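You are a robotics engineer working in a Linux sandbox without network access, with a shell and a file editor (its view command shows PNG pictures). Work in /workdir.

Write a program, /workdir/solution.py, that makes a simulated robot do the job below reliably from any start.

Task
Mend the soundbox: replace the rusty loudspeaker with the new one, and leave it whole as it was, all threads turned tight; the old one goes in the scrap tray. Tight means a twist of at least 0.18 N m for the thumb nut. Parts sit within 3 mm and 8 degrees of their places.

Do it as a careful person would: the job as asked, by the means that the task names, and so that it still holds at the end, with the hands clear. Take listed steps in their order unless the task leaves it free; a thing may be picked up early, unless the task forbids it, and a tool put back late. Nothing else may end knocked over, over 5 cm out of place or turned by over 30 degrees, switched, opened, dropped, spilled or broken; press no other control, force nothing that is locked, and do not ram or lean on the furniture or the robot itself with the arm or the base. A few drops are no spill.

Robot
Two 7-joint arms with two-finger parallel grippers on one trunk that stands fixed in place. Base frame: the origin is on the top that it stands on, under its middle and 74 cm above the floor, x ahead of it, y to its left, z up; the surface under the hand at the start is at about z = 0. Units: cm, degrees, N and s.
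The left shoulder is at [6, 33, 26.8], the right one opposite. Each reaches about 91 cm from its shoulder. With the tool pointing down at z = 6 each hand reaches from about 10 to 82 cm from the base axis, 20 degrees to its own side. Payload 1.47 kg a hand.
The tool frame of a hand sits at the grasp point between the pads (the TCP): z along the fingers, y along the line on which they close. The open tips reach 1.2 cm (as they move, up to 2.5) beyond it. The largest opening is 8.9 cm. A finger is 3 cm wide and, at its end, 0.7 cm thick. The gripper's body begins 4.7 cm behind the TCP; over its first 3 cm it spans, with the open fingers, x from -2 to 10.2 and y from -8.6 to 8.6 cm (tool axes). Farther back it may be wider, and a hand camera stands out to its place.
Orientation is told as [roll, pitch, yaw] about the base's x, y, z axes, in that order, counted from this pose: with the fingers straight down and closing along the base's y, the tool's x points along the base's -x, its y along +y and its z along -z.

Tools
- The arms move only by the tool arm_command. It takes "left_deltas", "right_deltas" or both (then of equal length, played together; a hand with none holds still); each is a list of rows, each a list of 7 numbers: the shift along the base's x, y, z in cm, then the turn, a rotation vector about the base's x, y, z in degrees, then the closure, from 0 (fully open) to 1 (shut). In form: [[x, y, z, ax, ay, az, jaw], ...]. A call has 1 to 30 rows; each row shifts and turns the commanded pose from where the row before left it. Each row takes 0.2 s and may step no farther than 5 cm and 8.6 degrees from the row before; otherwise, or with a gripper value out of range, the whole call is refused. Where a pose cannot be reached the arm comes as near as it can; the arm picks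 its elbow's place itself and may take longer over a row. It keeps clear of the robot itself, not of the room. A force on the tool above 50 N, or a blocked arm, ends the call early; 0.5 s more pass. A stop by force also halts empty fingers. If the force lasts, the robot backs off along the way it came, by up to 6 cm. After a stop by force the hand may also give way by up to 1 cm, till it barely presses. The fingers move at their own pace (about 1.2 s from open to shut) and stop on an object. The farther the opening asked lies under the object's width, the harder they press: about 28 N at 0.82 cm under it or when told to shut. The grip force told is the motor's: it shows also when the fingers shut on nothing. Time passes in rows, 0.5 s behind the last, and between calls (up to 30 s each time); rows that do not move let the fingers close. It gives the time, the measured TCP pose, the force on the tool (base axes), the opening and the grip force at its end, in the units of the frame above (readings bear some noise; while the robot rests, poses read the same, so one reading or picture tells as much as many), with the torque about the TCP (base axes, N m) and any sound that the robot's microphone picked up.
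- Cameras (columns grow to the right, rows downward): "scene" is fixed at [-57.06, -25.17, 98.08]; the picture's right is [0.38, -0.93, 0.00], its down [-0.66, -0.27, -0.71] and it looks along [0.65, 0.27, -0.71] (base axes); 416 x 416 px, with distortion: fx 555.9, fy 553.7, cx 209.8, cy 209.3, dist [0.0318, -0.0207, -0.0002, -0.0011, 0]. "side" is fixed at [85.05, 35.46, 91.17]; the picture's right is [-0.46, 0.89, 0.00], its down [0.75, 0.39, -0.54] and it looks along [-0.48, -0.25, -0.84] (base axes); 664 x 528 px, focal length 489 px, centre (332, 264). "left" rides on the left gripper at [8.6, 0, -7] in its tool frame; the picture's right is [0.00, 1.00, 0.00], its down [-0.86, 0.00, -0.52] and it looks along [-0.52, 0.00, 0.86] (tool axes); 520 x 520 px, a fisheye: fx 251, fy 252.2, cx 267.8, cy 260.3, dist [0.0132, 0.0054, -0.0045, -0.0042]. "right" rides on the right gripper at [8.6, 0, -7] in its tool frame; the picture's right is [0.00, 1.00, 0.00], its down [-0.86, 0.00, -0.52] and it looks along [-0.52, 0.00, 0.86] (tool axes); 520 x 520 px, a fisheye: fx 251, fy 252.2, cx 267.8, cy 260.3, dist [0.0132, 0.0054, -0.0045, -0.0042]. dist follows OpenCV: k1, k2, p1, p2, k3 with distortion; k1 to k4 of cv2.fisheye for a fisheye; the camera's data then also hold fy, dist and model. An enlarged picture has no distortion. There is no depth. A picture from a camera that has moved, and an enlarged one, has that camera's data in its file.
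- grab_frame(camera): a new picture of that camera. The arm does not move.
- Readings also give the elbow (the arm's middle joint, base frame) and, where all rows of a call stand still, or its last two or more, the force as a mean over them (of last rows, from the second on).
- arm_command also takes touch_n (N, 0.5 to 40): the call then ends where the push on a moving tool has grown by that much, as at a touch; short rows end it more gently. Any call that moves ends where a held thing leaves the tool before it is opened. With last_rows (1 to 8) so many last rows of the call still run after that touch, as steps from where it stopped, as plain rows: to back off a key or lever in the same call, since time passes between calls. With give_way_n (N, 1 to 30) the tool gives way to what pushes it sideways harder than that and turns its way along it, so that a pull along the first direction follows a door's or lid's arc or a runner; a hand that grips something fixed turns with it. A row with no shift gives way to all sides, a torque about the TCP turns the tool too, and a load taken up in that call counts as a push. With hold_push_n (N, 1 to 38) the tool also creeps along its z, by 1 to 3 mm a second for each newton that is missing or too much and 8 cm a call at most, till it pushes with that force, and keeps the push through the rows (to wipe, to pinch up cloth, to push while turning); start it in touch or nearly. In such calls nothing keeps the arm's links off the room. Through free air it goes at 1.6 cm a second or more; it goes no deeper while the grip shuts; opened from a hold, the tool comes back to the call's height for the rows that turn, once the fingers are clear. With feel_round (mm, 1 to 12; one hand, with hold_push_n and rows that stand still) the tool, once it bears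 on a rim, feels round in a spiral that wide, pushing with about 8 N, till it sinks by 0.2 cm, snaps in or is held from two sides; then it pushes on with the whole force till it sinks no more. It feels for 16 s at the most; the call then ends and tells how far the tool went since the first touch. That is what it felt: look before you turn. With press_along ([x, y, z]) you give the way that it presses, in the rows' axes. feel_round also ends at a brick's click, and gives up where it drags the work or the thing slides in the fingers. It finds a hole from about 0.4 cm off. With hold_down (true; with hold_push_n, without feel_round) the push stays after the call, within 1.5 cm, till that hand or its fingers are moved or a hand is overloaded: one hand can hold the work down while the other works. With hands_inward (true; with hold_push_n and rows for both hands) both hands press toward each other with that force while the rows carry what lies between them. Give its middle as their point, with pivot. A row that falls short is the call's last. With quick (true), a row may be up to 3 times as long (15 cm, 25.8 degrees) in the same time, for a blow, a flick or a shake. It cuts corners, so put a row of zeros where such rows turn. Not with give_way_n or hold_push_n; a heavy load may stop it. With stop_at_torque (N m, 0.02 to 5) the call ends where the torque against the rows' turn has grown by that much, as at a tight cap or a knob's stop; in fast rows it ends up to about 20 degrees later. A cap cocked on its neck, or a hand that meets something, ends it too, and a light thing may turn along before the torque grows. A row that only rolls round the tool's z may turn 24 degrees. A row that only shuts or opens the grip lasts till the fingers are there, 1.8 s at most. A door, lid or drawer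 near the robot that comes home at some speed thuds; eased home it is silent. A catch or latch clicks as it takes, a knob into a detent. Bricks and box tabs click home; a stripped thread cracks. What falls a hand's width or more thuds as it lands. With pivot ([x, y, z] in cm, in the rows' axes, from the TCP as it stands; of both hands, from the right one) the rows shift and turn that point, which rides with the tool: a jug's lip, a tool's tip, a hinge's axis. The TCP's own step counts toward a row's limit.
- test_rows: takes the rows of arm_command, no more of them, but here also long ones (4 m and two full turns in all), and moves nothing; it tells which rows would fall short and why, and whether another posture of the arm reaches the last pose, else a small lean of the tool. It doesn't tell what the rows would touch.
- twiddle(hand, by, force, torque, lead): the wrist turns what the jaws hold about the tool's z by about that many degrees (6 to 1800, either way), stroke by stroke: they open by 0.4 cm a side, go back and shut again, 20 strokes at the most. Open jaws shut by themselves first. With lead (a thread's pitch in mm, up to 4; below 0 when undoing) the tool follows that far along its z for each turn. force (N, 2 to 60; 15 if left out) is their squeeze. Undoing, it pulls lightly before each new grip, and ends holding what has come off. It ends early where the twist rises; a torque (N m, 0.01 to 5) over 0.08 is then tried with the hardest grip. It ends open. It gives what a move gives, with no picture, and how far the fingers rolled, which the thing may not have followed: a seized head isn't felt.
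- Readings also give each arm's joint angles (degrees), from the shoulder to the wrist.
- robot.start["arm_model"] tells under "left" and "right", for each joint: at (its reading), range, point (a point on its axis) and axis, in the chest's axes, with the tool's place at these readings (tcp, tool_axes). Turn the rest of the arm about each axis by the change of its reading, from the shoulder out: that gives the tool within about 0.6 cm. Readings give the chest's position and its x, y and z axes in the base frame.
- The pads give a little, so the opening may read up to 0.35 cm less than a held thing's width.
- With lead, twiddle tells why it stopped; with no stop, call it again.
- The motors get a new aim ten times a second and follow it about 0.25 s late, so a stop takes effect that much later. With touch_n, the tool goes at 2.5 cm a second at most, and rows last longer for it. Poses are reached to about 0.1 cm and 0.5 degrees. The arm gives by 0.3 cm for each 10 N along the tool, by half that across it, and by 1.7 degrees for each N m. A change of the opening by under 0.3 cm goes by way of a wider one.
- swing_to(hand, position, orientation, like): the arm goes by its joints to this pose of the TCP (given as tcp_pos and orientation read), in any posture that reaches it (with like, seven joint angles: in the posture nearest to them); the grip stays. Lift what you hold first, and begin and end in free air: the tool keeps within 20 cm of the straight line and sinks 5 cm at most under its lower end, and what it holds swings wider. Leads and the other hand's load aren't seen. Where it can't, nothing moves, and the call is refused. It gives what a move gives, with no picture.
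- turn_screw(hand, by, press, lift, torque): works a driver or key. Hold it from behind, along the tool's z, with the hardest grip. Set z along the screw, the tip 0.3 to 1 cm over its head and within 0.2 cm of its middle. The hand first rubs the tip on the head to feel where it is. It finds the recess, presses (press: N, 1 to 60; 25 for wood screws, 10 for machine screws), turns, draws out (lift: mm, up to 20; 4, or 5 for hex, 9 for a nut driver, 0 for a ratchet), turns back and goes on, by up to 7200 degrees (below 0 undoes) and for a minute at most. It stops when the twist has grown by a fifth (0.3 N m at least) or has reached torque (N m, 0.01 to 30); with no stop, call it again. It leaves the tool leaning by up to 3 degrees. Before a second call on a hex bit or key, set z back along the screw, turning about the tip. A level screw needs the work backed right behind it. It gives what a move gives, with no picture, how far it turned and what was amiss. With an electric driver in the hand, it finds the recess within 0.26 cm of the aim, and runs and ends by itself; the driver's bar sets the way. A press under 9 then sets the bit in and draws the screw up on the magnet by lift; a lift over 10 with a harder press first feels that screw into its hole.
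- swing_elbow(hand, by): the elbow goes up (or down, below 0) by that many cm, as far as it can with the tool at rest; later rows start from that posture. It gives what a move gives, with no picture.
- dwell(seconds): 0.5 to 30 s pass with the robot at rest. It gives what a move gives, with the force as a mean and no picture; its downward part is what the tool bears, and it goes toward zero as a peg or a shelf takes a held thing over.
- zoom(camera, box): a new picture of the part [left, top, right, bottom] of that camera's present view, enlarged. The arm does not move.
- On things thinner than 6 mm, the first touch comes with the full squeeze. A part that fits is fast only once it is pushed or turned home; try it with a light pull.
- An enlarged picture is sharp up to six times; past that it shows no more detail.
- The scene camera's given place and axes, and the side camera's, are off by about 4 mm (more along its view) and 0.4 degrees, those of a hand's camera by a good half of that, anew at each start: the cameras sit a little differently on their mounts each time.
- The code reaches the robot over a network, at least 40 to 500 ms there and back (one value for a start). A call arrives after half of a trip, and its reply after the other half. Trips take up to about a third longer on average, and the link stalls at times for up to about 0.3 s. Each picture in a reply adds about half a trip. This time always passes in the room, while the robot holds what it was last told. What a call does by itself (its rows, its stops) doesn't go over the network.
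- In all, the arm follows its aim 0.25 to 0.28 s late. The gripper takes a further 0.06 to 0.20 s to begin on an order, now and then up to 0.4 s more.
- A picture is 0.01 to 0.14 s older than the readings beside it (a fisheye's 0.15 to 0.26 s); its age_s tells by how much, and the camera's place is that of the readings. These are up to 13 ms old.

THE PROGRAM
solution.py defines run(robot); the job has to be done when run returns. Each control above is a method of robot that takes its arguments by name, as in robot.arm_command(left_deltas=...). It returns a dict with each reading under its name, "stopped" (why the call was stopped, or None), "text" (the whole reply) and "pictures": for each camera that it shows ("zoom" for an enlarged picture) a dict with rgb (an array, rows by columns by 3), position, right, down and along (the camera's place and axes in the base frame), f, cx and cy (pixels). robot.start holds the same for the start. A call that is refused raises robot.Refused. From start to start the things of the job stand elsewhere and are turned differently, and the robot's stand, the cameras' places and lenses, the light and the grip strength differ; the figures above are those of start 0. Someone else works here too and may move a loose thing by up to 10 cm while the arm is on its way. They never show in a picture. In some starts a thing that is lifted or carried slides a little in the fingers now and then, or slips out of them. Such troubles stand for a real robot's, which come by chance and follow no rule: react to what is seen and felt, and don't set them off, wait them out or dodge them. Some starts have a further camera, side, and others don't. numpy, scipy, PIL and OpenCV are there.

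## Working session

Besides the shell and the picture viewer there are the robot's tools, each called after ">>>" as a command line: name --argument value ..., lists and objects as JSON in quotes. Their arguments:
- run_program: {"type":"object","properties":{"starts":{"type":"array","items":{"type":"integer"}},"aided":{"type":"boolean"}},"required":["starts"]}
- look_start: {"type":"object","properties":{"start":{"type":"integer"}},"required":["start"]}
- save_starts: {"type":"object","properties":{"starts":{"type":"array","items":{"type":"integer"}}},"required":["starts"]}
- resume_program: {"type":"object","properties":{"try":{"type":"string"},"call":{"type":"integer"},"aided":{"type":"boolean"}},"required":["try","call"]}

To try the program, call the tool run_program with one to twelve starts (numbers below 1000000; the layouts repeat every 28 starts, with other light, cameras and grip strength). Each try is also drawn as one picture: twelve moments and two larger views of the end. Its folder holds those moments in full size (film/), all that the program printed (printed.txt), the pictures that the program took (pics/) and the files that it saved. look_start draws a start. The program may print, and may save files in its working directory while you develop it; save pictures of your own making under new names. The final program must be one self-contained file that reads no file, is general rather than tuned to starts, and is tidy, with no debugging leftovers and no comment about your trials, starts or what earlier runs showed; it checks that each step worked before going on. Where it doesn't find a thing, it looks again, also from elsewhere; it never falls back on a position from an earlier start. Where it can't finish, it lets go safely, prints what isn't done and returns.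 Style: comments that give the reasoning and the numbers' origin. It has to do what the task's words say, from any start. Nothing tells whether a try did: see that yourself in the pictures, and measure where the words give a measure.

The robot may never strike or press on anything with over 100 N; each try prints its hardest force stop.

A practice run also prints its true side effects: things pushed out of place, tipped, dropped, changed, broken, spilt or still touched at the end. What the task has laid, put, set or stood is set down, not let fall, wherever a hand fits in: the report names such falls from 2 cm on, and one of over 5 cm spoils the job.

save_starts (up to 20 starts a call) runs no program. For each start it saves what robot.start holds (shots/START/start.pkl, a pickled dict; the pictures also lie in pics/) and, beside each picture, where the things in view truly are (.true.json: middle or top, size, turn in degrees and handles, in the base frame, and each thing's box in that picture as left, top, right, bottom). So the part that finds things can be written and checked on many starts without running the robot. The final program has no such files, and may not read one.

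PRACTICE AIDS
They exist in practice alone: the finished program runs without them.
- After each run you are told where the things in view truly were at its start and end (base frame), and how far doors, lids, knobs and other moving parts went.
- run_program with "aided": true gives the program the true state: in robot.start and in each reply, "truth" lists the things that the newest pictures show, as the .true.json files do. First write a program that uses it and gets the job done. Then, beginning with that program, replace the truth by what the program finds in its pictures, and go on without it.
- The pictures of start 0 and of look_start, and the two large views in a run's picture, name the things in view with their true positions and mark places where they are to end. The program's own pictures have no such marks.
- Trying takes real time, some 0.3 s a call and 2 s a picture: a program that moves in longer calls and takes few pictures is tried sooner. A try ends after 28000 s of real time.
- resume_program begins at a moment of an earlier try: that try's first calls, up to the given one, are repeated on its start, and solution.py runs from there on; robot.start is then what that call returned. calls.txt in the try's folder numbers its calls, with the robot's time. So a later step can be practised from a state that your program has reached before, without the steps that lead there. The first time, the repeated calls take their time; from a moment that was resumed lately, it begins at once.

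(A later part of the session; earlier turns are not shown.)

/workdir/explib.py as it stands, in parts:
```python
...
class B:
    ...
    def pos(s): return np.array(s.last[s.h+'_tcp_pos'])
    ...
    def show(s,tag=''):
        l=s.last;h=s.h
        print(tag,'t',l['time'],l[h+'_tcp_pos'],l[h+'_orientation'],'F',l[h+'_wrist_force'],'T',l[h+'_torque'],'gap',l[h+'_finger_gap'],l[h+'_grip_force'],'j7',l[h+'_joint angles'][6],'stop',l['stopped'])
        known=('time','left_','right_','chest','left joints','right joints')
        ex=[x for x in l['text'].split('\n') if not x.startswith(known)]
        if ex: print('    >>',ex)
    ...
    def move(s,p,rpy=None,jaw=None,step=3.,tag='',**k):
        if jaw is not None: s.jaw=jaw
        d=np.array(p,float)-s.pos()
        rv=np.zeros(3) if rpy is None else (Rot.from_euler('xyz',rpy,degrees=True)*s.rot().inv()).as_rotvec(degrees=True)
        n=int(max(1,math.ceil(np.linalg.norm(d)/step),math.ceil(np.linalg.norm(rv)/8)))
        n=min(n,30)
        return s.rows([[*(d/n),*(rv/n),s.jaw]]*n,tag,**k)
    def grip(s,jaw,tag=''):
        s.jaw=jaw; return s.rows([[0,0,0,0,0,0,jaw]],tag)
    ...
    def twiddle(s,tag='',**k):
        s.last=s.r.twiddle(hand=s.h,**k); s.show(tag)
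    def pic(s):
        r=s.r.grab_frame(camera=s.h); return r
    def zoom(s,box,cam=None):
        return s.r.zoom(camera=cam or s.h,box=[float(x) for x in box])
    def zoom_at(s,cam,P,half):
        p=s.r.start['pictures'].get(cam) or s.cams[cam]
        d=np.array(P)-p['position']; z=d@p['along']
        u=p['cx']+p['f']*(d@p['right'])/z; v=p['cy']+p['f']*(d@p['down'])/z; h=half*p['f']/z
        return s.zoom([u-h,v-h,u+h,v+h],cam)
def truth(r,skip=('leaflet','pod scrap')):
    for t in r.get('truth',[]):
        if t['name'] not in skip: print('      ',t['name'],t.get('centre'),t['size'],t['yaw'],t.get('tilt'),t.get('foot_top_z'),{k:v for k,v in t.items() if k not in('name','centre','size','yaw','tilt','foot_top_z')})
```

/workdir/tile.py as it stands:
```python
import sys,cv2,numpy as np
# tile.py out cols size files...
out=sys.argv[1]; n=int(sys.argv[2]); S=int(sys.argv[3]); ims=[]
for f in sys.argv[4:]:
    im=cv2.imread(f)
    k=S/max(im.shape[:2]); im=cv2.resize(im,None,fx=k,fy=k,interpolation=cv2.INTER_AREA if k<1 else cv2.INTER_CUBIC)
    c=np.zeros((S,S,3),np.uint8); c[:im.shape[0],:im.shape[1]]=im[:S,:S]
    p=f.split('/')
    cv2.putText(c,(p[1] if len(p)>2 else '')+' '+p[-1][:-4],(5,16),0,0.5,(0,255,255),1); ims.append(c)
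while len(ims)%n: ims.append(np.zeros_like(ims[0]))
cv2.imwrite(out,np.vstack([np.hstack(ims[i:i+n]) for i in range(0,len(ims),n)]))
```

```bash
cd /workdir; grep -v "stops so far: 1, the hardest at 50 N'\]$" runs/004_start0/printed.txt | head -60; grep -B2 -m1 "stops so" runs/004_start0/printed.txt; ls runs/004_start0/pics/*.png; P=runs/004_start0/pics; python3 tile.py v/a.png 3 520 $(ls $P/0*.png | grep -v 000_ | head -9)
```

```text
 t 4.7 [32.03, 33.03, 7.99] [0.0, 0.1, 0.0] F [-0.4, 0.1, -0.5] T [0.02, 0.01, 0.04] gap 8.85 0.0 j7 158.7 stop None
jaw 0.00 t 5.7 [32.01, 33.04, 8.01] [0.0, 0.0, 0.0] F [-0.4, 0.3, 0.0] T [-0.01, 0.02, -0.03] gap 8.85 0.1 j7 158.6 stop None
 t 6.9 [32.09, 32.92, 3.5] [0.0, 0.1, 0.0] F [-0.2, -0.5, 0.3] T [0.02, 0.03, 0.0] gap 8.85 0.1 j7 160.1 stop None
touch t 10.4 [31.89, 32.85, 1.24] [0.0, 0.0, 0.0] F [2.0, 0.1, 0.8] T [-0.01, 0.01, -0.03] gap 8.85 0.3 j7 163.0 stop stopped in row 14 (left hand): the force on the tool changed by as much as was asked; the commanded pose now lies on the row's line, as far along as the tool got
    >> ["stopped in row 14 (left hand): the force on the tool changed by as much as was asked; the commanded pose now lies on the row's line, as far along as the tool got"]
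 t 12.8 [32.06, 33.12, 4.98] [0.0, -0.1, 0.0] F [0.3, 0.2, 0.3] T [0.0, 0.0, 0.02] gap 8.85 0.2 j7 158.9 stop None
jaw 0.30 t 14.4 [32.05, 33.12, 4.95] [0.0, 0.0, 0.0] F [0.2, 0.3, -0.6] T [0.0, 0.01, 0.01] gap 6.19 0.0 j7 158.9 stop None
 t 15.4 [31.97, 32.94, 3.52] [0.0, 0.0, 0.0] F [0.2, 0.0, -0.1] T [-0.02, 0.03, -0.02] gap 6.19 0.0 j7 159.8 stop None
touch t 18.0 [31.97, 32.96, 2.07] [0.0, 0.0, 0.0] F [-0.2, 0.4, 0.2] T [-0.01, -0.02, 0.04] gap 6.19 0.1 j7 161.4 stop stopped in row 9 (left hand): the force on the tool changed by as much as was asked; the commanded pose now lies on the row's line, as far along as the tool got
    >> ["stopped in row 9 (left hand): the force on the tool changed by as much as was asked; the commanded pose now lies on the row's line, as far along as the tool got"]
 t 19.0 [31.92, 32.89, 4.89] [0.0, -0.1, 0.0] F [0.4, 0.2, -0.1] T [0.02, -0.02, 0.01] gap 6.19 0.0 j7 159.1 stop None
jaw 0.50 t 20.4 [31.96, 32.83, 4.95] [0.0, -0.1, 0.0] F [1.1, 0.3, -1.0] T [0.02, -0.01, -0.01] gap 4.42 0.1 j7 159.2 stop None
 t 21.4 [32.02, 33.01, 3.54] [0.0, 0.0, 0.0] F [-0.6, 0.4, 0.0] T [0.01, -0.01, -0.02] gap 4.42 0.1 j7 159.7 stop None
touch t 23.7 [31.99, 33.15, 2.37] [0.0, 0.0, 0.0] F [0.3, -0.4, -0.1] T [0.02, -0.02, 0.02] gap 4.42 0.0 j7 160.6 stop stopped in row 8 (left hand): the force on the tool changed by as much as was asked; the commanded pose now lies on the row's line, as far along as the tool got
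    >> ["stopped in row 8 (left hand): the force on the tool changed by as much as was asked; the commanded pose now lies on the row's line, as far along as the tool got"]
 t 24.7 [31.94, 32.98, 4.98] [0.1, -0.2, 0.0] F [-0.5, 0.4, -0.1] T [0.0, 0.04, -0.01] gap 4.42 0.1 j7 159.0 stop None
jaw 0.60 t 26.1 [31.95, 32.99, 4.97] [0.0, -0.1, 0.0] F [0.3, -0.4, -0.2] T [0.0, 0.01, -0.04] gap 3.6 0.0 j7 158.9 stop None
 t 27.1 [32.08, 33.02, 3.56] [0.0, -0.1, 0.0] F [-0.9, -0.6, -0.1] T [0.0, 0.01, -0.06] gap 3.6 0.1 j7 159.7 stop None
touch t 29.4 [32.06, 33.01, 2.47] [0.0, -0.1, 0.0] F [0.4, 0.2, 0.6] T [0.0, 0.04, -0.01] gap 3.6 0.1 j7 160.7 stop stopped in row 7 (left hand): the force on the tool changed by as much as was asked; the commanded pose now lies on the row's line, as far along as the tool got
    >> ["stopped in row 7 (left hand): the force on the tool changed by as much as was asked; the commanded pose now lies on the row's line, as far along as the tool got"]
 t 31.6 [32.01, 32.96, 4.96] [0.1, -0.2, 0.0] F [0.3, -0.2, 0.4] T [-0.01, 0.01, 0.01] gap 3.6 0.0 j7 159.0 stop None
jaw 0.70 t 32.9 [32.0, 32.96, 4.96] [0.0, -0.1, 0.0] F [0.0, -0.1, -0.9] T [0.01, -0.04, -0.01] gap 2.69 0.1 j7 159.0 stop None
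 t 33.9 [32.1, 32.99, 3.54] [0.0, -0.1, 0.0] F [-0.3, 0.3, 0.6] T [-0.01, 0.01, -0.01] gap 2.69 0.1 j7 159.7 stop None
touch t 36.2 [31.95, 33.03, 2.5] [0.0, -0.1, 0.0] F [-0.1, -0.1, 0.9] T [-0.02, -0.03, 0.03] gap 2.69 0.0 j7 160.4 stop stopped in row 7 (left hand): the force on the tool changed by as much as was asked; the commanded pose now lies on the row's line, as far along as the tool got
    >> ["stopped in row 7 (left hand): the force on the tool changed by as much as was asked; the commanded pose now lies on the row's line, as far along as the tool got"]
 t 37.2 [31.96, 32.98, 5.0] [0.1, -0.2, 0.1] F [0.0, -0.3, 0.4] T [0.03, 0.02, -0.04] gap 2.69 0.1 j7 158.9 stop None
jaw 0.80 t 38.5 [31.98, 32.96, 5.0] [0.1, -0.1, 0.0] F [-0.3, 0.6, 0.5] T [-0.02, 0.0, 0.02] gap 1.81 0.0 j7 158.9 stop None
 t 39.6 [32.05, 33.05, 3.47] [0.0, -0.1, 0.0] F [0.4, 0.3, -0.5] T [0.0, 0.01, 0.02] gap 1.81 0.1 j7 159.5 stop None
touch t 41.8 [32.04, 33.12, 2.53] [0.1, -0.1, 0.0] F [-0.2, 0.1, 0.2] T [0.0, 0.0, 0.01] gap 1.81 0.1 j7 160.4 stop stopped in row 7 (left hand): the force on the tool changed by as much as was asked; the commanded pose now lies on the row's line, as far along as the tool got
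    >> ["stopped in row 7 (left hand): the force on the tool changed by as much as was asked; the commanded pose now lies on the row's line, as far along as the tool got"]
 t 42.7 [31.95, 32.9, 4.89] [0.1, -0.2, 0.0] F [0.8, 0.3, -0.4] T [0.02, 0.04, -0.03] gap 1.81 0.0 j7 159.0 stop None
jaw 0.90 t 44.1 [31.99, 32.91, 4.97] [0.1, -0.1, 0.0] F [-0.5, 0.3, -0.2] T [-0.05, 0.0, -0.01] gap 0.79 0.1 j7 159.0 stop None
 t 45.1 [32.03, 33.0, 3.48] [0.0, -0.1, 0.0] F [-1.0, -0.4, 0.7] T [-0.02, -0.02, 0.03] gap 0.79 0.0 j7 159.5 stop None
touch t 47.3 [32.01, 32.98, 2.52] [0.1, -0.1, 0.0] F [-0.9, 0.7, 0.1] T [0.0, 0.0, -0.01] gap 0.79 0.1 j7 160.5 stop stopped in row 7 (left hand): the force on the tool changed by as much as was asked; the commanded pose now lies on the row's line, as far along as the tool got
    >> ["stopped in row 7 (left hand): the force on the tool changed by as much as was asked; the commanded pose now lies on the row's line, as far along as the tool got"]
 t 48.3 [31.98, 33.07, 5.0] [0.1, -0.2, 0.0] F [0.5, 0.5, 1.3] T [-0.01, 0.02, -0.06] gap 0.79 0.1 j7 158.6 stop None
jaw 1.00 t 49.5 [32.0, 33.09, 5.0] [0.1, -0.2, 0.0] F [-0.7, 0.4, -0.1] T [-0.01, 0.02, 0.04] gap 0.01 22.5 j7 158.6 stop None
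 t 50.4 [32.0, 32.9, 3.48] [0.1, -0.1, 0.0] F [-0.1, -0.2, 0.2] T [-0.03, 0.02, 0.0] gap 0.01 22.2 j7 159.7 stop None
touch t 52.7 [32.03, 33.01, 2.45] [0.1, -0.1, 0.0] F [-1.5, 0.5, 2.2] T [0.02, 0.06, -0.02] gap 0.01 22.8 j7 160.6 stop stopped in row 8 (left hand): the force on the tool passed its limit at 50 N (the readings are from after the stop); the commanded pose is now the measured one
    >> ['stops so far: 1, the hardest at 50 N', 'stopped in row 8 (left hand): the force on the tool passed its limit at 50 N (the readings are from after the stop); the commanded pose is now the measured one']
 t 54.9 [32.02, 33.02, 5.04] [0.1, -0.3, 0.0] F [0.3, 0.1, 0.1] T [0.01, 0.02, 0.0] gap 0.01 21.8 j7 158.7 stop None
zero t 55.9 [32.03, 33.02, 5.03] [0.1, -0.2, 0.0] F [0.2, -1.0, -0.8] T [0.0, -0.04, 0.02] gap 0.01 22.6 j7 158.7 stop None
zero t 56.9 [32.03, 33.02, 5.03] [0.1, -0.2, 0.0] F [-0.2, -0.3, 0.7] T [-0.02, 0.01, 0.0] gap 0.01 22.8 j7 158.7 stop None
zero t 57.9 [32.03, 33.02, 5.03] [0.1, -0.2, 0.0] F [0.2, 0.3, -0.7] T [0.02, 0.03, -0.01] gap 0.01 22.7 j7 158.7 stop None
small t 58.9 [32.03, 33.02, 5.03] [0.1, -0.2, 0.0] F [0.4, 1.1, 0.0] T [-0.03, 0.0, 0.0] gap 0.01 22.2 j7 158.7 stop None
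small t 59.8 [32.03, 33.02, 5.03] [0.1, -0.2, 0.0] F [-0.1, -0.4, -0.3] T [-0.04, 0.03, 0.03] gap 0.01 23.4 j7 158.7 stop None
small t 60.8 [32.14, 32.96, 5.01] [0.1, -0.1, 0.1] F [0.0, 0.0, 0.1] T [-0.02, 0.01, -0.04] gap 0.01 22.4 j7 158.9 stop None
small t 61.8 [32.15, 32.95, 5.02] [0.1, -0.2, 0.0] F [0.3, 0.0, -0.2] T [-0.01, 0.01, -0.03] gap 0.01 22.3 j7 158.9 stop None
 t 63.4 [31.97, 33.03, 15.96] [0.1, -0.2, 0.1] F [0.4, -0.2, -0.2] T [0.0, 0.01, 0.02] gap 4.4 0.1 j7 158.5 stop None
 t 66.6 [36.36, 24.78, 14.88] [0.1, -0.2, 43.7] F [0.3, 0.1, 0.2] T [0.02, 0.02, 0.02] gap 4.4 0.2 j7 175.6 stop None
 t 68.4 [36.5, 24.77, 14.77] [0.2, 0.3, 43.7] F [0.3, 1.0, 0.1] T [-0.05, 0.06, -0.01] gap 4.4 0.0 j7 175.5 stop None
grip t 70.7 [36.43, 24.69, 14.83] [0.1, 0.3, 43.7] F [0.5, 0.2, 0.2] T [-0.01, -0.01, -0.01] gap 1.77 0.1 j7 175.5 stop None
undo t 73.3 [36.43, 24.69, 14.83] [0.1, 0.3, 43.7] F [-0.7, -0.3, -0.4] T [0.01, 0.02, 0.0] gap 0.0 21.6 j7 175.5 stop the jaws are shut, and hold nothing
    >> ['stops so far: 1, the hardest at 50 N', 'fingers rolled: 0.0', 'strokes: 0', 'stopped: the jaws are shut, and hold nothing']
       speaker panel [38.3, 12.7, 4.5] [23.0, 13.0, 9.0] -103.0 0 [0.0, 9.0] {}
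       new loudspeaker [60.2, 37.6, 2.3] [13.4, 5.0, 3.1] -136.0 21 [0.0, 4.7] {}
       rear cover [38.3, 12.7, 5.7] [14.6, 5.9, 5.8] -103.0 0 [2.8, 8.7] {}
       thumb nut [39.6, 18.4, 8.0] [2.6, 2.6, 1.5] -103.0 0 [7.3, 8.8] {}
       thumb nut [36.9, 6.9, 8.0] [2.6, 2.6, 1.5] -103.0 0 [7.3, 8.8] {}
       spares board [53.3, 40.2, 0.8] [17.0, 9.0, 1.6] -147.0 0 [0.0, 1.6] {}
 t 50.4 [32.0, 32.9, 3.48] [0.1, -0.1, 0.0] F [-0.1, -0.2, 0.2] T [-0.03, 0.02, 0.0] gap 0.01 22.2 j7 159.7 stop None
touch t 52.7 [32.03, 33.01, 2.45] [0.1, -0.1, 0.0] F [-1.5, 0.5, 2.2] T [0.02, 0.06, -0.02] gap 0.01 22.8 j7 160.6 stop stopped in row 8 (left hand): the force on the tool passed its limit at 50 N (the readings are from after the stop); the commanded pose is now the measured one
    >> ['stops so far: 1, the hardest at 50 N', 'stopped in row 8 (left hand): the force on the tool passed its limit at 50 N (the readings are from after the stop); the commanded pose is now the measured one']
runs/004_start0/pics/000_left.png
runs/004_start0/pics/000_right.png
runs/004_start0/pics/000_scene.png
runs/004_start0/pics/000_side.png
runs/004_start0/pics/007_left.png
runs/004_start0/pics/008_zoom.png
runs/004_start0/pics/010_zoom.png
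runs/004_start0/pics/026_left.png
runs/004_start0/pics/027_zoom.png
runs/004_start0/pics/028_zoom.png
runs/004_start0/pics/049_left.png
runs/004_start0/pics/050_zoom.png
runs/004_start0/pics/051_zoom.png
runs/004_start0/pics/064_left.png
runs/004_start0/pics/065_zoom.png
runs/004_start0/pics/067_left.png
runs/004_start0/pics/069_zoom.png
runs/004_start0/pics/072_left.png
runs/004_start0/pics/073_zoom.png
```

View /workdir/v/a.png

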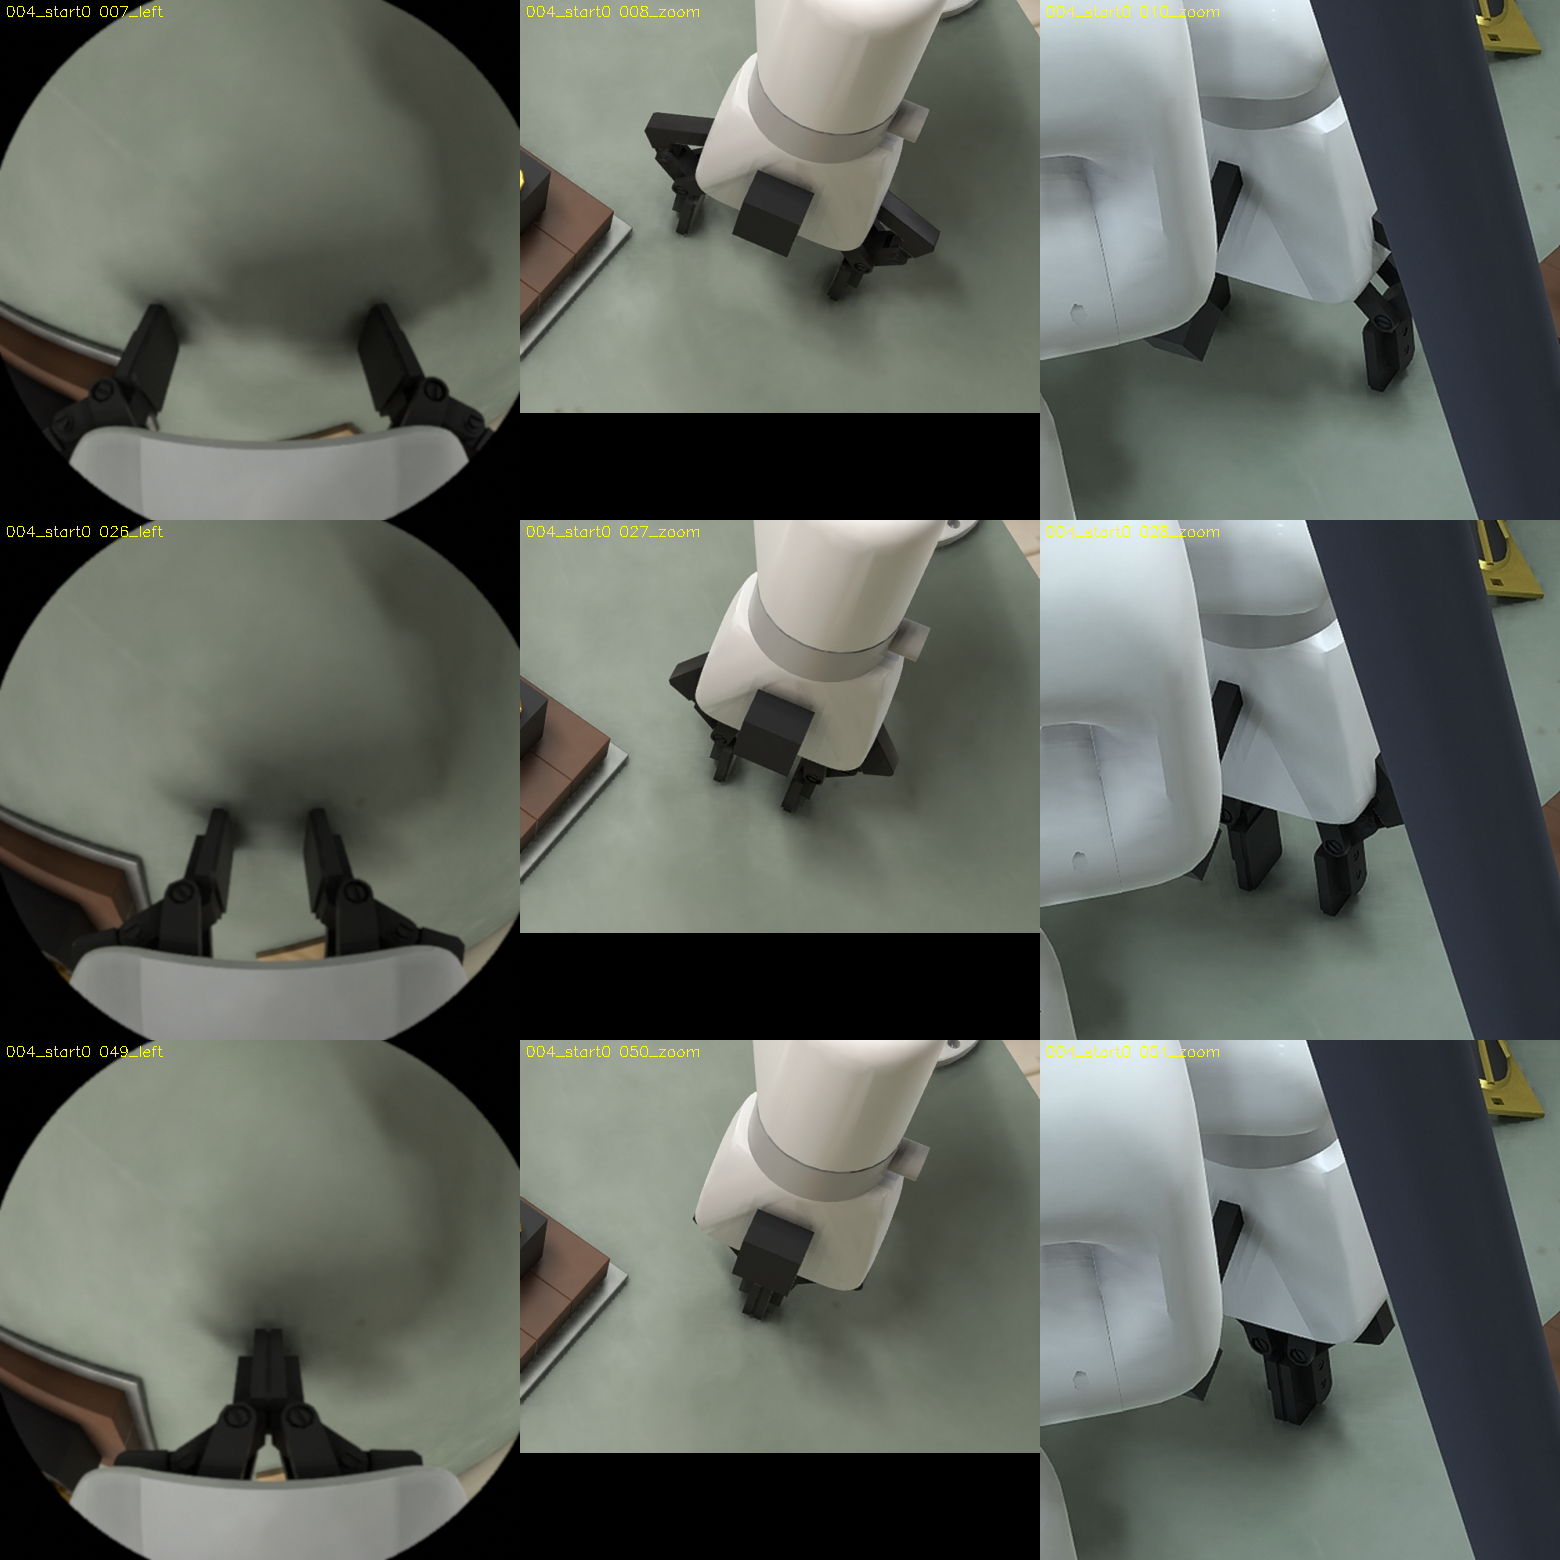

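```bash
cd /workdir; python3 - <<'E'
s=open('explib.py').read()
s=s.replace("known=('time',","known=('stops so far','stopped','time',").replace("'stop',l['stopped'])","'stop',(l['stopped'] or '')[:150])")
open('explib.py','w').write(s)
E
cat explib.py > solution.py; cat >> solution.py <<'E'
def run(robot):
    b=B(robot)
    robot.swing_to(hand='right',position=[20,-35,35],orientation=[0,0,0])
    b.move([39.6,18.4,18],[0,0,-103],jaw=0.55)
    b.pic(); b.zoom([160,130,380,350])
    b.move([39.6,18.4,10.05],step=1)
    b.move([39.6,18.4,10.05],step=1)
    b.pic(); b.zoom([200,230,340,370])
    b.twiddle(by=-720,lead=-1,tag='undo')
    truth(b.pic()); b.zoom([200,230,340,370])
    b.twiddle(by=-1800,lead=-1,tag='undo')
    truth(b.pic()); b.zoom([200,230,340,370])
E
```

```text
(no output)
```

>>> run_program --starts '[0]' --aided true

```text
start 0: the program ran to its end; ended at 140 s after 14 calls; force stops 0; side effects: none; picture: runs/005_start0/film.png
truly, at the start (base frame, cm): speaker panel middle [38.3, 12.7, 4.5], turned -103.0 degrees; new loudspeaker middle [60.2, 37.6, 2.3], turned -136.0 degrees; rear cover middle [38.3, 12.7, 5.7], turned -103.0 degrees; thumb nut middle [39.6, 18.4, 8.0], turned -103.0 degrees; thumb nut middle [36.9, 6.9, 8.0], turned -103.0 degrees; pod scrap top [13.4, -10.3, 0.4], turned -161.0 degrees; leaflet middle [60.2, -2.1, 13.3], turned -132.0 degrees; spares board middle [53.3, 40.2, 0.8], turned -147.0 degrees; scrap tray middle [13.4, -10.3, 1.5], turned -161.0 degrees
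truly, at the end (base frame, cm): speaker panel middle [38.2, 12.8, 4.5], turned -103.0 degrees; new loudspeaker middle [60.2, 37.6, 2.3], turned -136.0 degrees; rear cover middle [38.2, 12.8, 5.8], turned -102.0 degrees; thumb nut middle [39.5, 18.5, 8.4], turned -3.0 degrees; thumb nut middle [36.9, 7.0, 8.0], turned -103.0 degrees; pod scrap top [13.4, -10.3, 0.4], turned -161.0 degrees; spares board middle [53.3, 40.2, 0.8], turned -147.0 degrees; leaflet middle [60.2, -2.1, 13.3], turned -132.0 degrees; scrap tray middle [13.4, -10.3, 1.5], turned -161.0 degrees
 t 5.7 [39.54, 18.37, 18.05] [-0.3, 0.1, -102.8] F [0.3, 0.2, 1.0] T [0.01, 0.0, 0.0] gap 3.99 0.1 j7 90.1 stop 
 t 9.1 [39.67, 18.31, 10.04] [-0.2, 0.0, -103.1] F [0.1, 0.1, 0.2] T [-0.03, 0.0, 0.0] gap 3.99 0.0 j7 94.1 stop 
 t 10.0 [39.62, 18.45, 10.03] [-0.2, 0.0, -103.1] F [-0.8, -0.4, -0.9] T [0.01, -0.01, 0.02] gap 3.99 0.0 j7 93.9 stop 
undo t 73.5 [39.59, 18.48, 10.26] [-0.5, 0.6, -102.7] F [-0.5, 0.3, 0.0] T [-0.02, 0.01, 0.0] gap 3.89 0.0 j7 91.3 stop 
    >> ['fingers rolled: -720.0', 'strokes: 6']
       speaker panel [38.2, 12.7, 4.5] [23.0, 13.0, 9.0] -103.0 0 [0.0, 9.0] {}
       new loudspeaker [60.2, 37.6, 2.3] [13.4, 5.0, 3.1] -136.0 21 [0.0, 4.7] {}
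       rear cover [38.2, 12.7, 5.8] [14.6, 5.9, 5.8] -103.0 0 [2.8, 8.8] {}
       thumb nut [39.6, 18.5, 8.2] [2.6, 2.6, 1.5] -103.0 0 [7.4, 8.9] {}
       thumb nut [36.9, 7.0, 8.0] [2.6, 2.6, 1.5] -103.0 0 [7.3, 8.8] {}
       spares board [53.3, 40.2, 0.8] [17.0, 9.0, 1.6] -147.0 0 [0.0, 1.6] {}
       scrap tray [13.4, -10.3, 1.5] [20.0, 13.0, 3.0] -161.0 0 [0.0, 3.0] {}
undo t 138.9 [39.46, 18.51, 10.48] [0.4, 0.5, -1.2] F [0.0, 0.2, 0.1] T [0.02, -0.04, -0.01] gap 3.89 0.0 j7 175.8 stop 
    >> ['fingers rolled: -820.0', 'strokes: 6']
       speaker panel [38.2, 12.8, 4.5] [23.0, 13.0, 9.0] -103.0 0 [0.0, 9.0] {}
       new loudspeaker [60.2, 37.6, 2.3] [13.4, 5.0, 3.1] -136.0 21 [0.0, 4.7] {}
       rear cover [38.2, 12.8, 5.8] [14.6, 5.9, 5.8] -102.0 0 [2.8, 8.8] {}
       thumb nut [39.5, 18.5, 8.4] [2.6, 2.6, 1.5] -3.0 0 [7.6, 9.1] {}
       thumb nut [36.9, 7.0, 8.0] [2.6, 2.6, 1.5] -103.0 0 [7.3, 8.8] {}
       spares board [53.3, 40.2, 0.8] [17.0, 9.0, 1.6] -147.0 0 [0.0, 1.6] {}
       scrap tray [13.4, -10.3, 1.5] [20.0, 13.0, 3.0] -161.0 0 [0.0, 3.0] {}
```

```bash
cd /workdir; cat runs/005_start0/calls.txt | tail -5; P=runs/005_start0/pics; python3 tile.py v/a.png 3 450 $(ls $P/0*.png | grep -v 000_ | head -8 | sed -n '1p;2p;3p;4p;6p;8p')
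cat explib.py > solution.py; cat >> solution.py <<'E'
def run(robot):
    b=B(robot); b.jaw=0.55
    b.last=robot.dwell(seconds=0.5)
    for i in range(5):
        b.twiddle(by=-1800,lead=-1,tag='undo')
        truth(b.pic(),skip=('leaflet','pod scrap','new loudspeaker','spares board','scrap tray'))
        if b.last['left_finger_gap']<3: break
    b.zoom([200,230,340,370])
    b.jaw=0.8
    b.move(b.pos()+[0,0,3],step=0.5)
    truth(b.pic()); b.zoom([200,200,340,380])
    b.cams=None
E
```

```text
10 73.8 s grab_frame
11 74.2 s zoom
12 138.9 s twiddle
13 139.2 s grab_frame
14 139.6 s zoom
```

View /workdir/v/a.png

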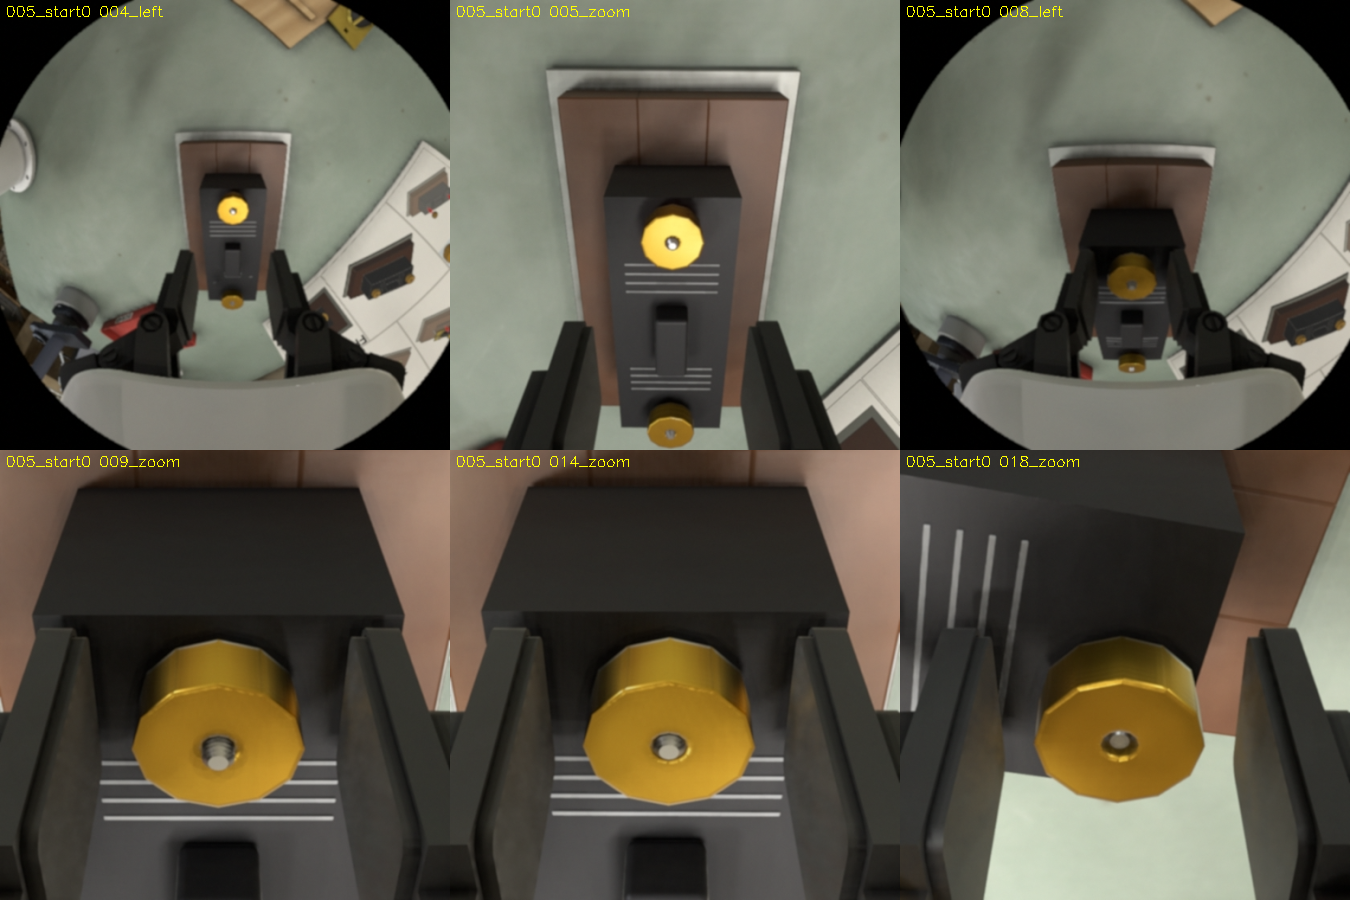

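>>> resume_program --try "005_start0" --call 14 --aided true

```text
start 0: the program ran to its end; ended at 203 s after 7 calls; force stops 0; side effects: pod nut0 is still touched; picture: runs/006_start0/film.png
truly, at the start (base frame, cm): speaker panel middle [38.3, 12.7, 4.5], turned -103.0 degrees; new loudspeaker middle [60.2, 37.6, 2.3], turned -136.0 degrees; rear cover middle [38.3, 12.7, 5.7], turned -103.0 degrees; thumb nut middle [39.6, 18.4, 8.0], turned -103.0 degrees; thumb nut middle [36.9, 6.9, 8.0], turned -103.0 degrees; pod scrap top [13.4, -10.3, 0.4], turned -161.0 degrees; leaflet middle [60.2, -2.1, 13.3], turned -132.0 degrees; spares board middle [53.3, 40.2, 0.8], turned -147.0 degrees; scrap tray middle [13.4, -10.3, 1.5], turned -161.0 degrees
truly, at the end (base frame, cm): speaker panel middle [38.2, 12.8, 4.5], turned -103.0 degrees; new loudspeaker middle [60.2, 37.6, 2.3], turned -136.0 degrees; clamp strap middle [38.2, 12.8, 6.5], turned -102.0 degrees; rear cover middle [38.2, 12.8, 5.8], turned -102.0 degrees; thumb nut middle [39.5, 18.5, 12.0], turned -3.0 degrees; thumb nut middle [36.9, 7.0, 8.0], turned -102.0 degrees; pod scrap top [13.4, -10.3, 0.4], turned -161.0 degrees; leaflet middle [60.2, -2.1, 13.3], turned -132.0 degrees; spares board middle [53.3, 40.2, 0.8], turned -147.0 degrees; scrap tray middle [13.4, -10.3, 1.5], turned -161.0 degrees
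undo t 199.4 [39.45, 18.54, 11.16] [-0.3, 0.6, -0.6] F [-0.2, 0.0, -0.4] T [0.0, 0.0, 0.05] gap 2.6 27.8 j7 171.9 stop it has come off its thread and is still held
    >> ['fingers rolled: -720.0', 'strokes: 5']
       speaker panel [38.2, 12.8, 4.5] [23.0, 13.0, 9.0] -103.0 0 [0.0, 9.0] {}
       rear cover [38.2, 12.8, 5.8] [14.6, 5.9, 5.8] -102.0 0 [2.8, 8.8] {}
       thumb nut [39.5, 18.5, 9.1] [2.6, 2.6, 1.5] -3.0 1 [8.3, 9.8] {}
       thumb nut [36.9, 7.0, 8.0] [2.6, 2.6, 1.5] -102.0 0 [7.3, 8.8] {}
 t 202.3 [39.48, 18.51, 14.16] [-0.4, 0.6, -0.6] F [-0.7, 0.3, -0.9] T [-0.02, -0.03, 0.03] gap 2.6 27.9 j7 168.0 stop 
       speaker panel [38.2, 12.8, 4.5] [23.0, 13.0, 9.0] -103.0 0 [0.0, 9.0] {}
       new loudspeaker [60.2, 37.6, 2.3] [13.4, 5.0, 3.1] -136.0 21 [0.0, 4.7] {}
       clamp strap [38.2, 12.8, 6.5] [13.4, 1.8, 1.1] -102.0 0 [5.9, 7.1] {}
       rear cover [38.2, 12.8, 5.8] [14.6, 5.9, 5.8] -102.0 0 [2.8, 8.8] {}
       thumb nut [39.5, 18.5, 12.0] [2.6, 2.6, 1.5] -3.0 1 [11.3, 12.8] {}
       thumb nut [36.9, 7.0, 8.0] [2.6, 2.6, 1.5] -102.0 0 [7.3, 8.8] {}
       spares board [53.3, 40.2, 0.8] [17.0, 9.0, 1.6] -147.0 0 [0.0, 1.6] {}
       scrap tray [13.4, -10.3, 1.5] [20.0, 13.0, 3.0] -161.0 0 [0.0, 3.0] {}
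```

```bash
cd /workdir; cat explib.py > solution.py; cat >> solution.py <<'E'
SK=('leaflet','pod scrap','new loudspeaker','spares board','scrap tray')
def look(b,P,yaw,h=16):
    # camera axis through P
    c,s=math.cos(math.radians(yaw)),math.sin(math.radians(yaw))
    off=0.604*(h+7)-8.6
    b.move([P[0]-c*off,P[1]-s*off,P[2]+h],[0,0,yaw])
def run(robot):
    b=B(robot); b.jaw=0.8
    b.last=robot.dwell(seconds=0.5)
    b.move([28,30,14.5],[0,0,-103])
    b.move([28,30,3.3]); b.move([28,30,2.3],step=0.1,touch_n=2,tag='nut down')
    b.grip(0.55); b.move([28,30,15])
    b.move([36.9,7.0,14],[0,0,-163]); b.move([36.9,7.0,10.05],step=1); b.move([36.9,7.0,10.05],step=1)
    for i in range(6):
        b.twiddle(by=-1800,lead=-1,tag='undo')
        if b.last['left_finger_gap']<3: break
    b.jaw=0.8
    b.move(b.pos()+[0,0,4],step=1)
    b.move([22,26,14.5],[0,0,-103])
    b.move([22,26,3.3]); b.move([22,26,2.3],step=0.1,touch_n=2,tag='nut down')
    b.grip(0.55); b.move([22,26,18])
    for yaw in(-13,-103,-193):
        look(b,[38.2,12.8,7.3],yaw,11)
        truth(b.pic(),SK); b.zoom([150,140,385,375])
    b.move([38.2,12.8,14],[0,0,-103],jaw=0.65)
    b.move([38.2,12.8,10.05],step=1);b.move([38.2,12.8,10.05],step=1)
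    b.grip(1,'grip cover')
    b.move([38.2,12.8,18],step=0.5)
    truth(b.pic(),SK); b.zoom([150,140,385,375]);b.zoom_at('side',[38,12,9],12)
    b.move([36,32,18],[0,0,-90]); b.move([36,32,8]); b.move([36,32,6.5],step=0.1,touch_n=2,tag='cover down')
    b.grip(0.6); b.move([36,32,18])
    b.zoom_at('side',[38,12,5],10); b.zoom_at('scene',[38,12,5],10)
    for yaw in(-13,-103,-193):
        look(b,[38.2,12.8,5],yaw,11)
        truth(b.pic(),SK); b.zoom([150,140,385,375])
E
```

```text
(no output)
```

>>> resume_program --try "006_start0" --call 21 --aided true

```text
start 0: the program crashed; ended at 441 s after 34 calls; force stops 0; side effects: pod cover is still touched; picture: runs/007_start0/film.png
truly, at the start (base frame, cm): speaker panel middle [38.3, 12.7, 4.5], turned -103.0 degrees; new loudspeaker middle [60.2, 37.6, 2.3], turned -136.0 degrees; rear cover middle [38.3, 12.7, 5.7], turned -103.0 degrees; thumb nut middle [39.6, 18.4, 8.0], turned -103.0 degrees; thumb nut middle [36.9, 6.9, 8.0], turned -103.0 degrees; pod scrap top [13.4, -10.3, 0.4], turned -161.0 degrees; leaflet middle [60.2, -2.1, 13.3], turned -132.0 degrees; spares board middle [53.3, 40.2, 0.8], turned -147.0 degrees; scrap tray middle [13.4, -10.3, 1.5], turned -161.0 degrees
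truly, at the end (base frame, cm): speaker panel middle [38.2, 12.8, 4.5], turned -103.0 degrees; new loudspeaker middle [60.2, 37.6, 2.3], turned -136.0 degrees; clamp strap middle [38.1, 12.8, 6.5], turned -102.0 degrees; rear cover middle [38.2, 12.8, 13.6], turned -103.0 degrees; thumb nut middle [28.0, 30.0, 0.8], turned -106.0 degrees; thumb nut middle [22.1, 26.0, 0.8], turned -35.0 degrees; rusty loudspeaker middle [38.2, 12.8, 4.4], turned -103.0 degrees; pod scrap top [13.4, -10.3, 0.4], turned -161.0 degrees; leaflet middle [60.2, -2.1, 13.3], turned -132.0 degrees; spares board middle [53.3, 40.2, 0.8], turned -147.0 degrees; scrap tray middle [13.4, -10.3, 1.5], turned -161.0 degrees
lamp strap [38.1, 12.8, 6.5] [13.4, 1.8, 1.1] -102.0 0 [5.9, 7.0] {}
       rear cover [38.1, 12.8, 5.8] [14.6, 5.9, 5.8] -103.0 0 [2.9, 8.7] {}
       thumb nut [28.0, 30.0, 0.8] [2.6, 2.6, 1.5] -106.0 0 [0.0, 1.5] {}
       thumb nut [22.1, 26.0, 0.8] [2.6, 2.6, 1.5] -35.0 0 [0.0, 1.5] {}
 t 428.0 [40.53, 12.22, 18.33] [-0.1, 0.0, 167.2] F [-0.2, -0.6, 0.6] T [-0.01, 0.01, 0.01] gap 3.97 0.1 j7 12.7 stop 
       speaker panel [38.2, 12.8, 4.5] [23.0, 13.0, 9.0] -103.0 0 [0.0, 9.0] {}
       clamp strap [38.1, 12.8, 6.5] [13.4, 1.8, 1.1] -102.0 0 [5.9, 7.0] {}
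       rear cover [38.1, 12.8, 5.8] [14.6, 5.9, 5.8] -103.0 0 [2.9, 8.7] {}
       thumb nut [28.0, 30.0, 0.8] [2.6, 2.6, 1.5] -106.0 0 [0.0, 1.5] {}
       thumb nut [22.1, 26.0, 0.8] [2.6, 2.6, 1.5] -35.0 0 [0.0, 1.5] {}
       rusty loudspeaker [38.2, 12.8, 4.4] [13.4, 5.0, 3.1] -103.0 0 [2.8, 5.9] {}
 t 432.1 [38.18, 12.82, 13.98] [0.0, 0.0, -103.1] F [-0.3, 0.0, -0.1] T [0.0, 0.0, 0.01] gap 3.13 0.1 j7 99.1 stop 
 t 433.6 [38.22, 12.8, 10.19] [0.0, -0.1, -103.3] F [0.9, -0.6, 0.1] T [0.01, -0.03, 0.02] gap 3.13 0.1 j7 102.8 stop 
 t 434.6 [38.22, 12.79, 10.07] [0.0, 0.0, -103.3] F [0.3, -0.2, 0.4] T [0.01, -0.01, -0.05] gap 3.13 0.0 j7 102.9 stop 
grip cover t 436.2 [38.21, 12.79, 10.07] [0.0, 0.0, -103.2] F [-0.8, 0.0, 0.7] T [0.02, 0.02, 0.0] gap 1.62 28.2 j7 102.9 stop 
 t 440.2 [38.21, 12.81, 17.99] [0.1, 0.0, -103.3] F [-0.6, 0.1, -0.1] T [0.01, 0.0, 0.02] gap 1.62 27.5 j7 97.1 stop 
       speaker panel [38.2, 12.8, 4.5] [23.0, 13.0, 9.0] -103.0 0 [0.0, 9.0] {}
       clamp strap [38.1, 12.8, 6.5] [13.4, 1.8, 1.1] -102.0 0 [5.9, 7.0] {}
       rear cover [38.2, 12.8, 13.7] [14.6, 5.9, 5.8] -103.0 0 [10.7, 16.6] {}
       thumb nut [28.0, 30.0, 0.8] [2.6, 2.6, 1.5] -106.0 0 [0.0, 1.5] {}
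       thumb nut [22.1, 26.0, 0.8] [2.6, 2.6, 1.5] -35.0 0 [0.0, 1.5] {}
Traceback (most recent call last):
  File "solution.py", line 70, in run
    truth(b.pic(),SK); b.zoom([150,140,385,375]);b.zoom_at('side',[38,12,9],12)
                                                 ~~~~~~~~~^^^^^^^^^^^^^^^^^^^^^
  File "solution.py", line 35, in zoom_at
    p=s.r.start['pictures'].get(cam) or s.cams[cam]
                                        ^^^^^^
AttributeError: 'B' object has no attribute 'cams'
```

```bash
cd /workdir; cat runs/006_start0/calls.txt | tail -3; ls runs; ls runs/007*/pics/*.png
```

```text
19 202.3 s arm_command
20 202.6 s grab_frame
21 202.9 s zoom
003_start0
004_start0
005_start0
006_start0
007_start0
runs/007_start0/pics/029_zoom.png
runs/007_start0/pics/053_left.png
runs/007_start0/pics/054_zoom.png
runs/007_start0/pics/056_left.png
runs/007_start0/pics/057_zoom.png
runs/007_start0/pics/060_left.png
runs/007_start0/pics/061_zoom.png
runs/007_start0/pics/067_left.png
runs/007_start0/pics/068_zoom.png
```

```bash
cd /workdir; tail -3 runs/007_start0/calls.txt; python3 - <<'E'
s=open('explib.py').read()
s=s.replace("p=s.r.start['pictures'].get(cam) or s.cams[cam]","""if not hasattr(s,'cams'): s.cams={}
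        if cam not in s.cams: s.cams[cam]=s.r.grab_frame(camera=cam)['pictures'][cam]
        p=s.cams[cam]""")
s+='''
SK=('leaflet','pod scrap','new loudspeaker','spares board','scrap tray','thumb nut')
def look(b,P,yaw,h=16):
    c,s=math.cos(math.radians(yaw)),math.sin(math.radians(yaw))
    off=0.604*(h+7)-8.6
    b.move([P[0]-c*off,P[1]-s*off,P[2]+h],[0,0,yaw])
'''
open('explib.py','w').write(s)
E
cat explib.py > solution.py; cat >> solution.py <<'E'
def run(robot):
    b=B(robot); b.jaw=1
    b.last=robot.dwell(seconds=0.5)
    b.zoom_at('side',[38,12,9],12)
    b.move([38,32,18],[0,0,-90]); b.move([38,32,8]); b.move([38,32,6.5],step=0.1,touch_n=2,tag='cover down')
    b.grip(0.6); b.move([38,32,18])
    look(b,[38,32,4.5],-180,9); b.zoom([150,140,385,375])
    b.move([38,25,18]);b.zoom_at('side',[38,12,5],10); b.zoom_at('scene',[38,12,5],10)
    for yaw in(-13,-103,-193):
        look(b,[38.2,12.8,5],yaw,11)
        b.zoom([150,140,385,375])
    truth(b.pic(),SK)
E
```

```text
53 440.2 s arm_command
54 440.4 s grab_frame
55 440.9 s zoom
```

>>> resume_program --try "007_start0" --call 55 --aided true

```text
start 0: the program ran to its end; ended at 471 s after 21 calls; force stops 0; side effects: none; picture: runs/008_start0/film.png
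truly, at the start (base frame, cm): speaker panel middle [38.3, 12.7, 4.5], turned -103.0 degrees; new loudspeaker middle [60.2, 37.6, 2.3], turned -136.0 degrees; rear cover middle [38.3, 12.7, 5.7], turned -103.0 degrees; thumb nut middle [39.6, 18.4, 8.0], turned -103.0 degrees; thumb nut middle [36.9, 6.9, 8.0], turned -103.0 degrees; pod scrap top [13.4, -10.3, 0.4], turned -161.0 degrees; leaflet middle [60.2, -2.1, 13.3], turned -132.0 degrees; spares board middle [53.3, 40.2, 0.8], turned -147.0 degrees; scrap tray middle [13.4, -10.3, 1.5], turned -161.0 degrees
truly, at the end (base frame, cm): speaker panel middle [38.2, 12.8, 4.5], turned -103.0 degrees; new loudspeaker middle [60.2, 37.6, 2.3], turned -136.0 degrees; clamp strap middle [38.1, 12.8, 6.5], turned -102.0 degrees; rear cover middle [37.9, 31.9, 3.2], turned -89.0 degrees; thumb nut middle [28.0, 30.0, 0.8], turned -106.0 degrees; thumb nut middle [22.1, 26.0, 0.8], turned -35.0 degrees; rusty loudspeaker middle [38.2, 12.8, 4.4], turned -103.0 degrees; pod scrap top [13.4, -10.3, 0.4], turned -161.0 degrees; leaflet middle [60.2, -2.1, 13.3], turned -132.0 degrees; spares board middle [53.3, 40.2, 0.8], turned -147.0 degrees; scrap tray middle [13.4, -10.3, 1.5], turned -161.0 degrees
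 t 445.3 [38.04, 32.03, 18.09] [0.0, -0.3, -89.7] F [-0.2, 0.0, -0.8] T [0.01, 0.0, 0.05] gap 1.62 27.9 j7 81.9 stop 
 t 446.9 [37.9, 32.01, 7.94] [0.0, -0.2, -89.8] F [0.1, -0.3, -0.2] T [0.01, 0.01, -0.03] gap 1.62 28.1 j7 84.1 stop 
cover down t 448.4 [38.0, 31.99, 7.8] [0.0, -0.3, -89.8] F [0.9, 0.9, 0.1] T [-0.05, -0.01, 0.04] gap 1.62 27.6 j7 84.2 stop stopped in row 4 (left hand): the force on the tool changed by as much as was asked; the commanded pose now lies on the row's line, as far along as th
 t 449.7 [38.0, 31.99, 7.8] [0.0, -0.3, -89.8] F [0.0, 0.4, 1.2] T [0.01, 0.01, 0.0] gap 3.5 0.0 j7 84.2 stop 
 t 451.3 [37.85, 32.04, 18.01] [0.2, -0.3, -89.7] F [0.1, -0.4, 0.0] T [0.0, 0.02, -0.04] gap 3.5 0.1 j7 81.9 stop 
 t 454.5 [39.21, 31.98, 13.46] [0.0, 0.2, -179.9] F [-0.1, -0.3, -0.5] T [0.0, -0.02, -0.01] gap 3.5 0.0 j7 -0.5 stop 
 t 456.3 [37.99, 25.0, 17.95] [-0.1, 0.3, -180.0] F [0.5, -0.2, -0.1] T [0.01, 0.02, -0.02] gap 3.5 0.0 j7 8.8 stop 
 t 462.6 [35.88, 13.26, 16.1] [0.1, 0.1, -13.2] F [0.1, 0.2, 0.3] T [-0.04, 0.01, -0.01] gap 3.5 0.0 j7 174.1 stop 
 t 466.2 [38.72, 14.97, 16.0] [0.1, -0.3, -103.1] F [-0.2, -0.5, -0.4] T [-0.01, 0.0, 0.04] gap 3.5 0.0 j7 91.9 stop 
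 t 469.8 [40.5, 12.4, 16.03] [-0.3, -0.1, 167.1] F [-0.3, -0.8, 0.2] T [0.02, 0.0, 0.01] gap 3.5 0.1 j7 12.6 stop 
       speaker panel [38.2, 12.8, 4.5] [23.0, 13.0, 9.0] -103.0 0 [0.0, 9.0] {}
       clamp strap [38.1, 12.8, 6.5] [13.4, 1.8, 1.1] -102.0 0 [5.9, 7.0] {}
       rear cover [37.9, 31.9, 3.2] [14.6, 5.9, 5.8] -89.0 2 [0.0, 6.5] {}
       rusty loudspeaker [38.2, 12.8, 4.4] [13.4, 5.0, 3.1] -103.0 0 [2.8, 5.9] {}
```

```bash
cd /workdir; tail -3 runs/008_start0/calls.txt; python3 tile.py v/a.png 3 600 runs/007*/pics/{054,068}_zoom.png $(ls runs/008*/pics/*zoom.png | tail -7)
```

```text
74 469.8 s arm_command
75 470.1 s zoom
76 470.5 s grab_frame
```

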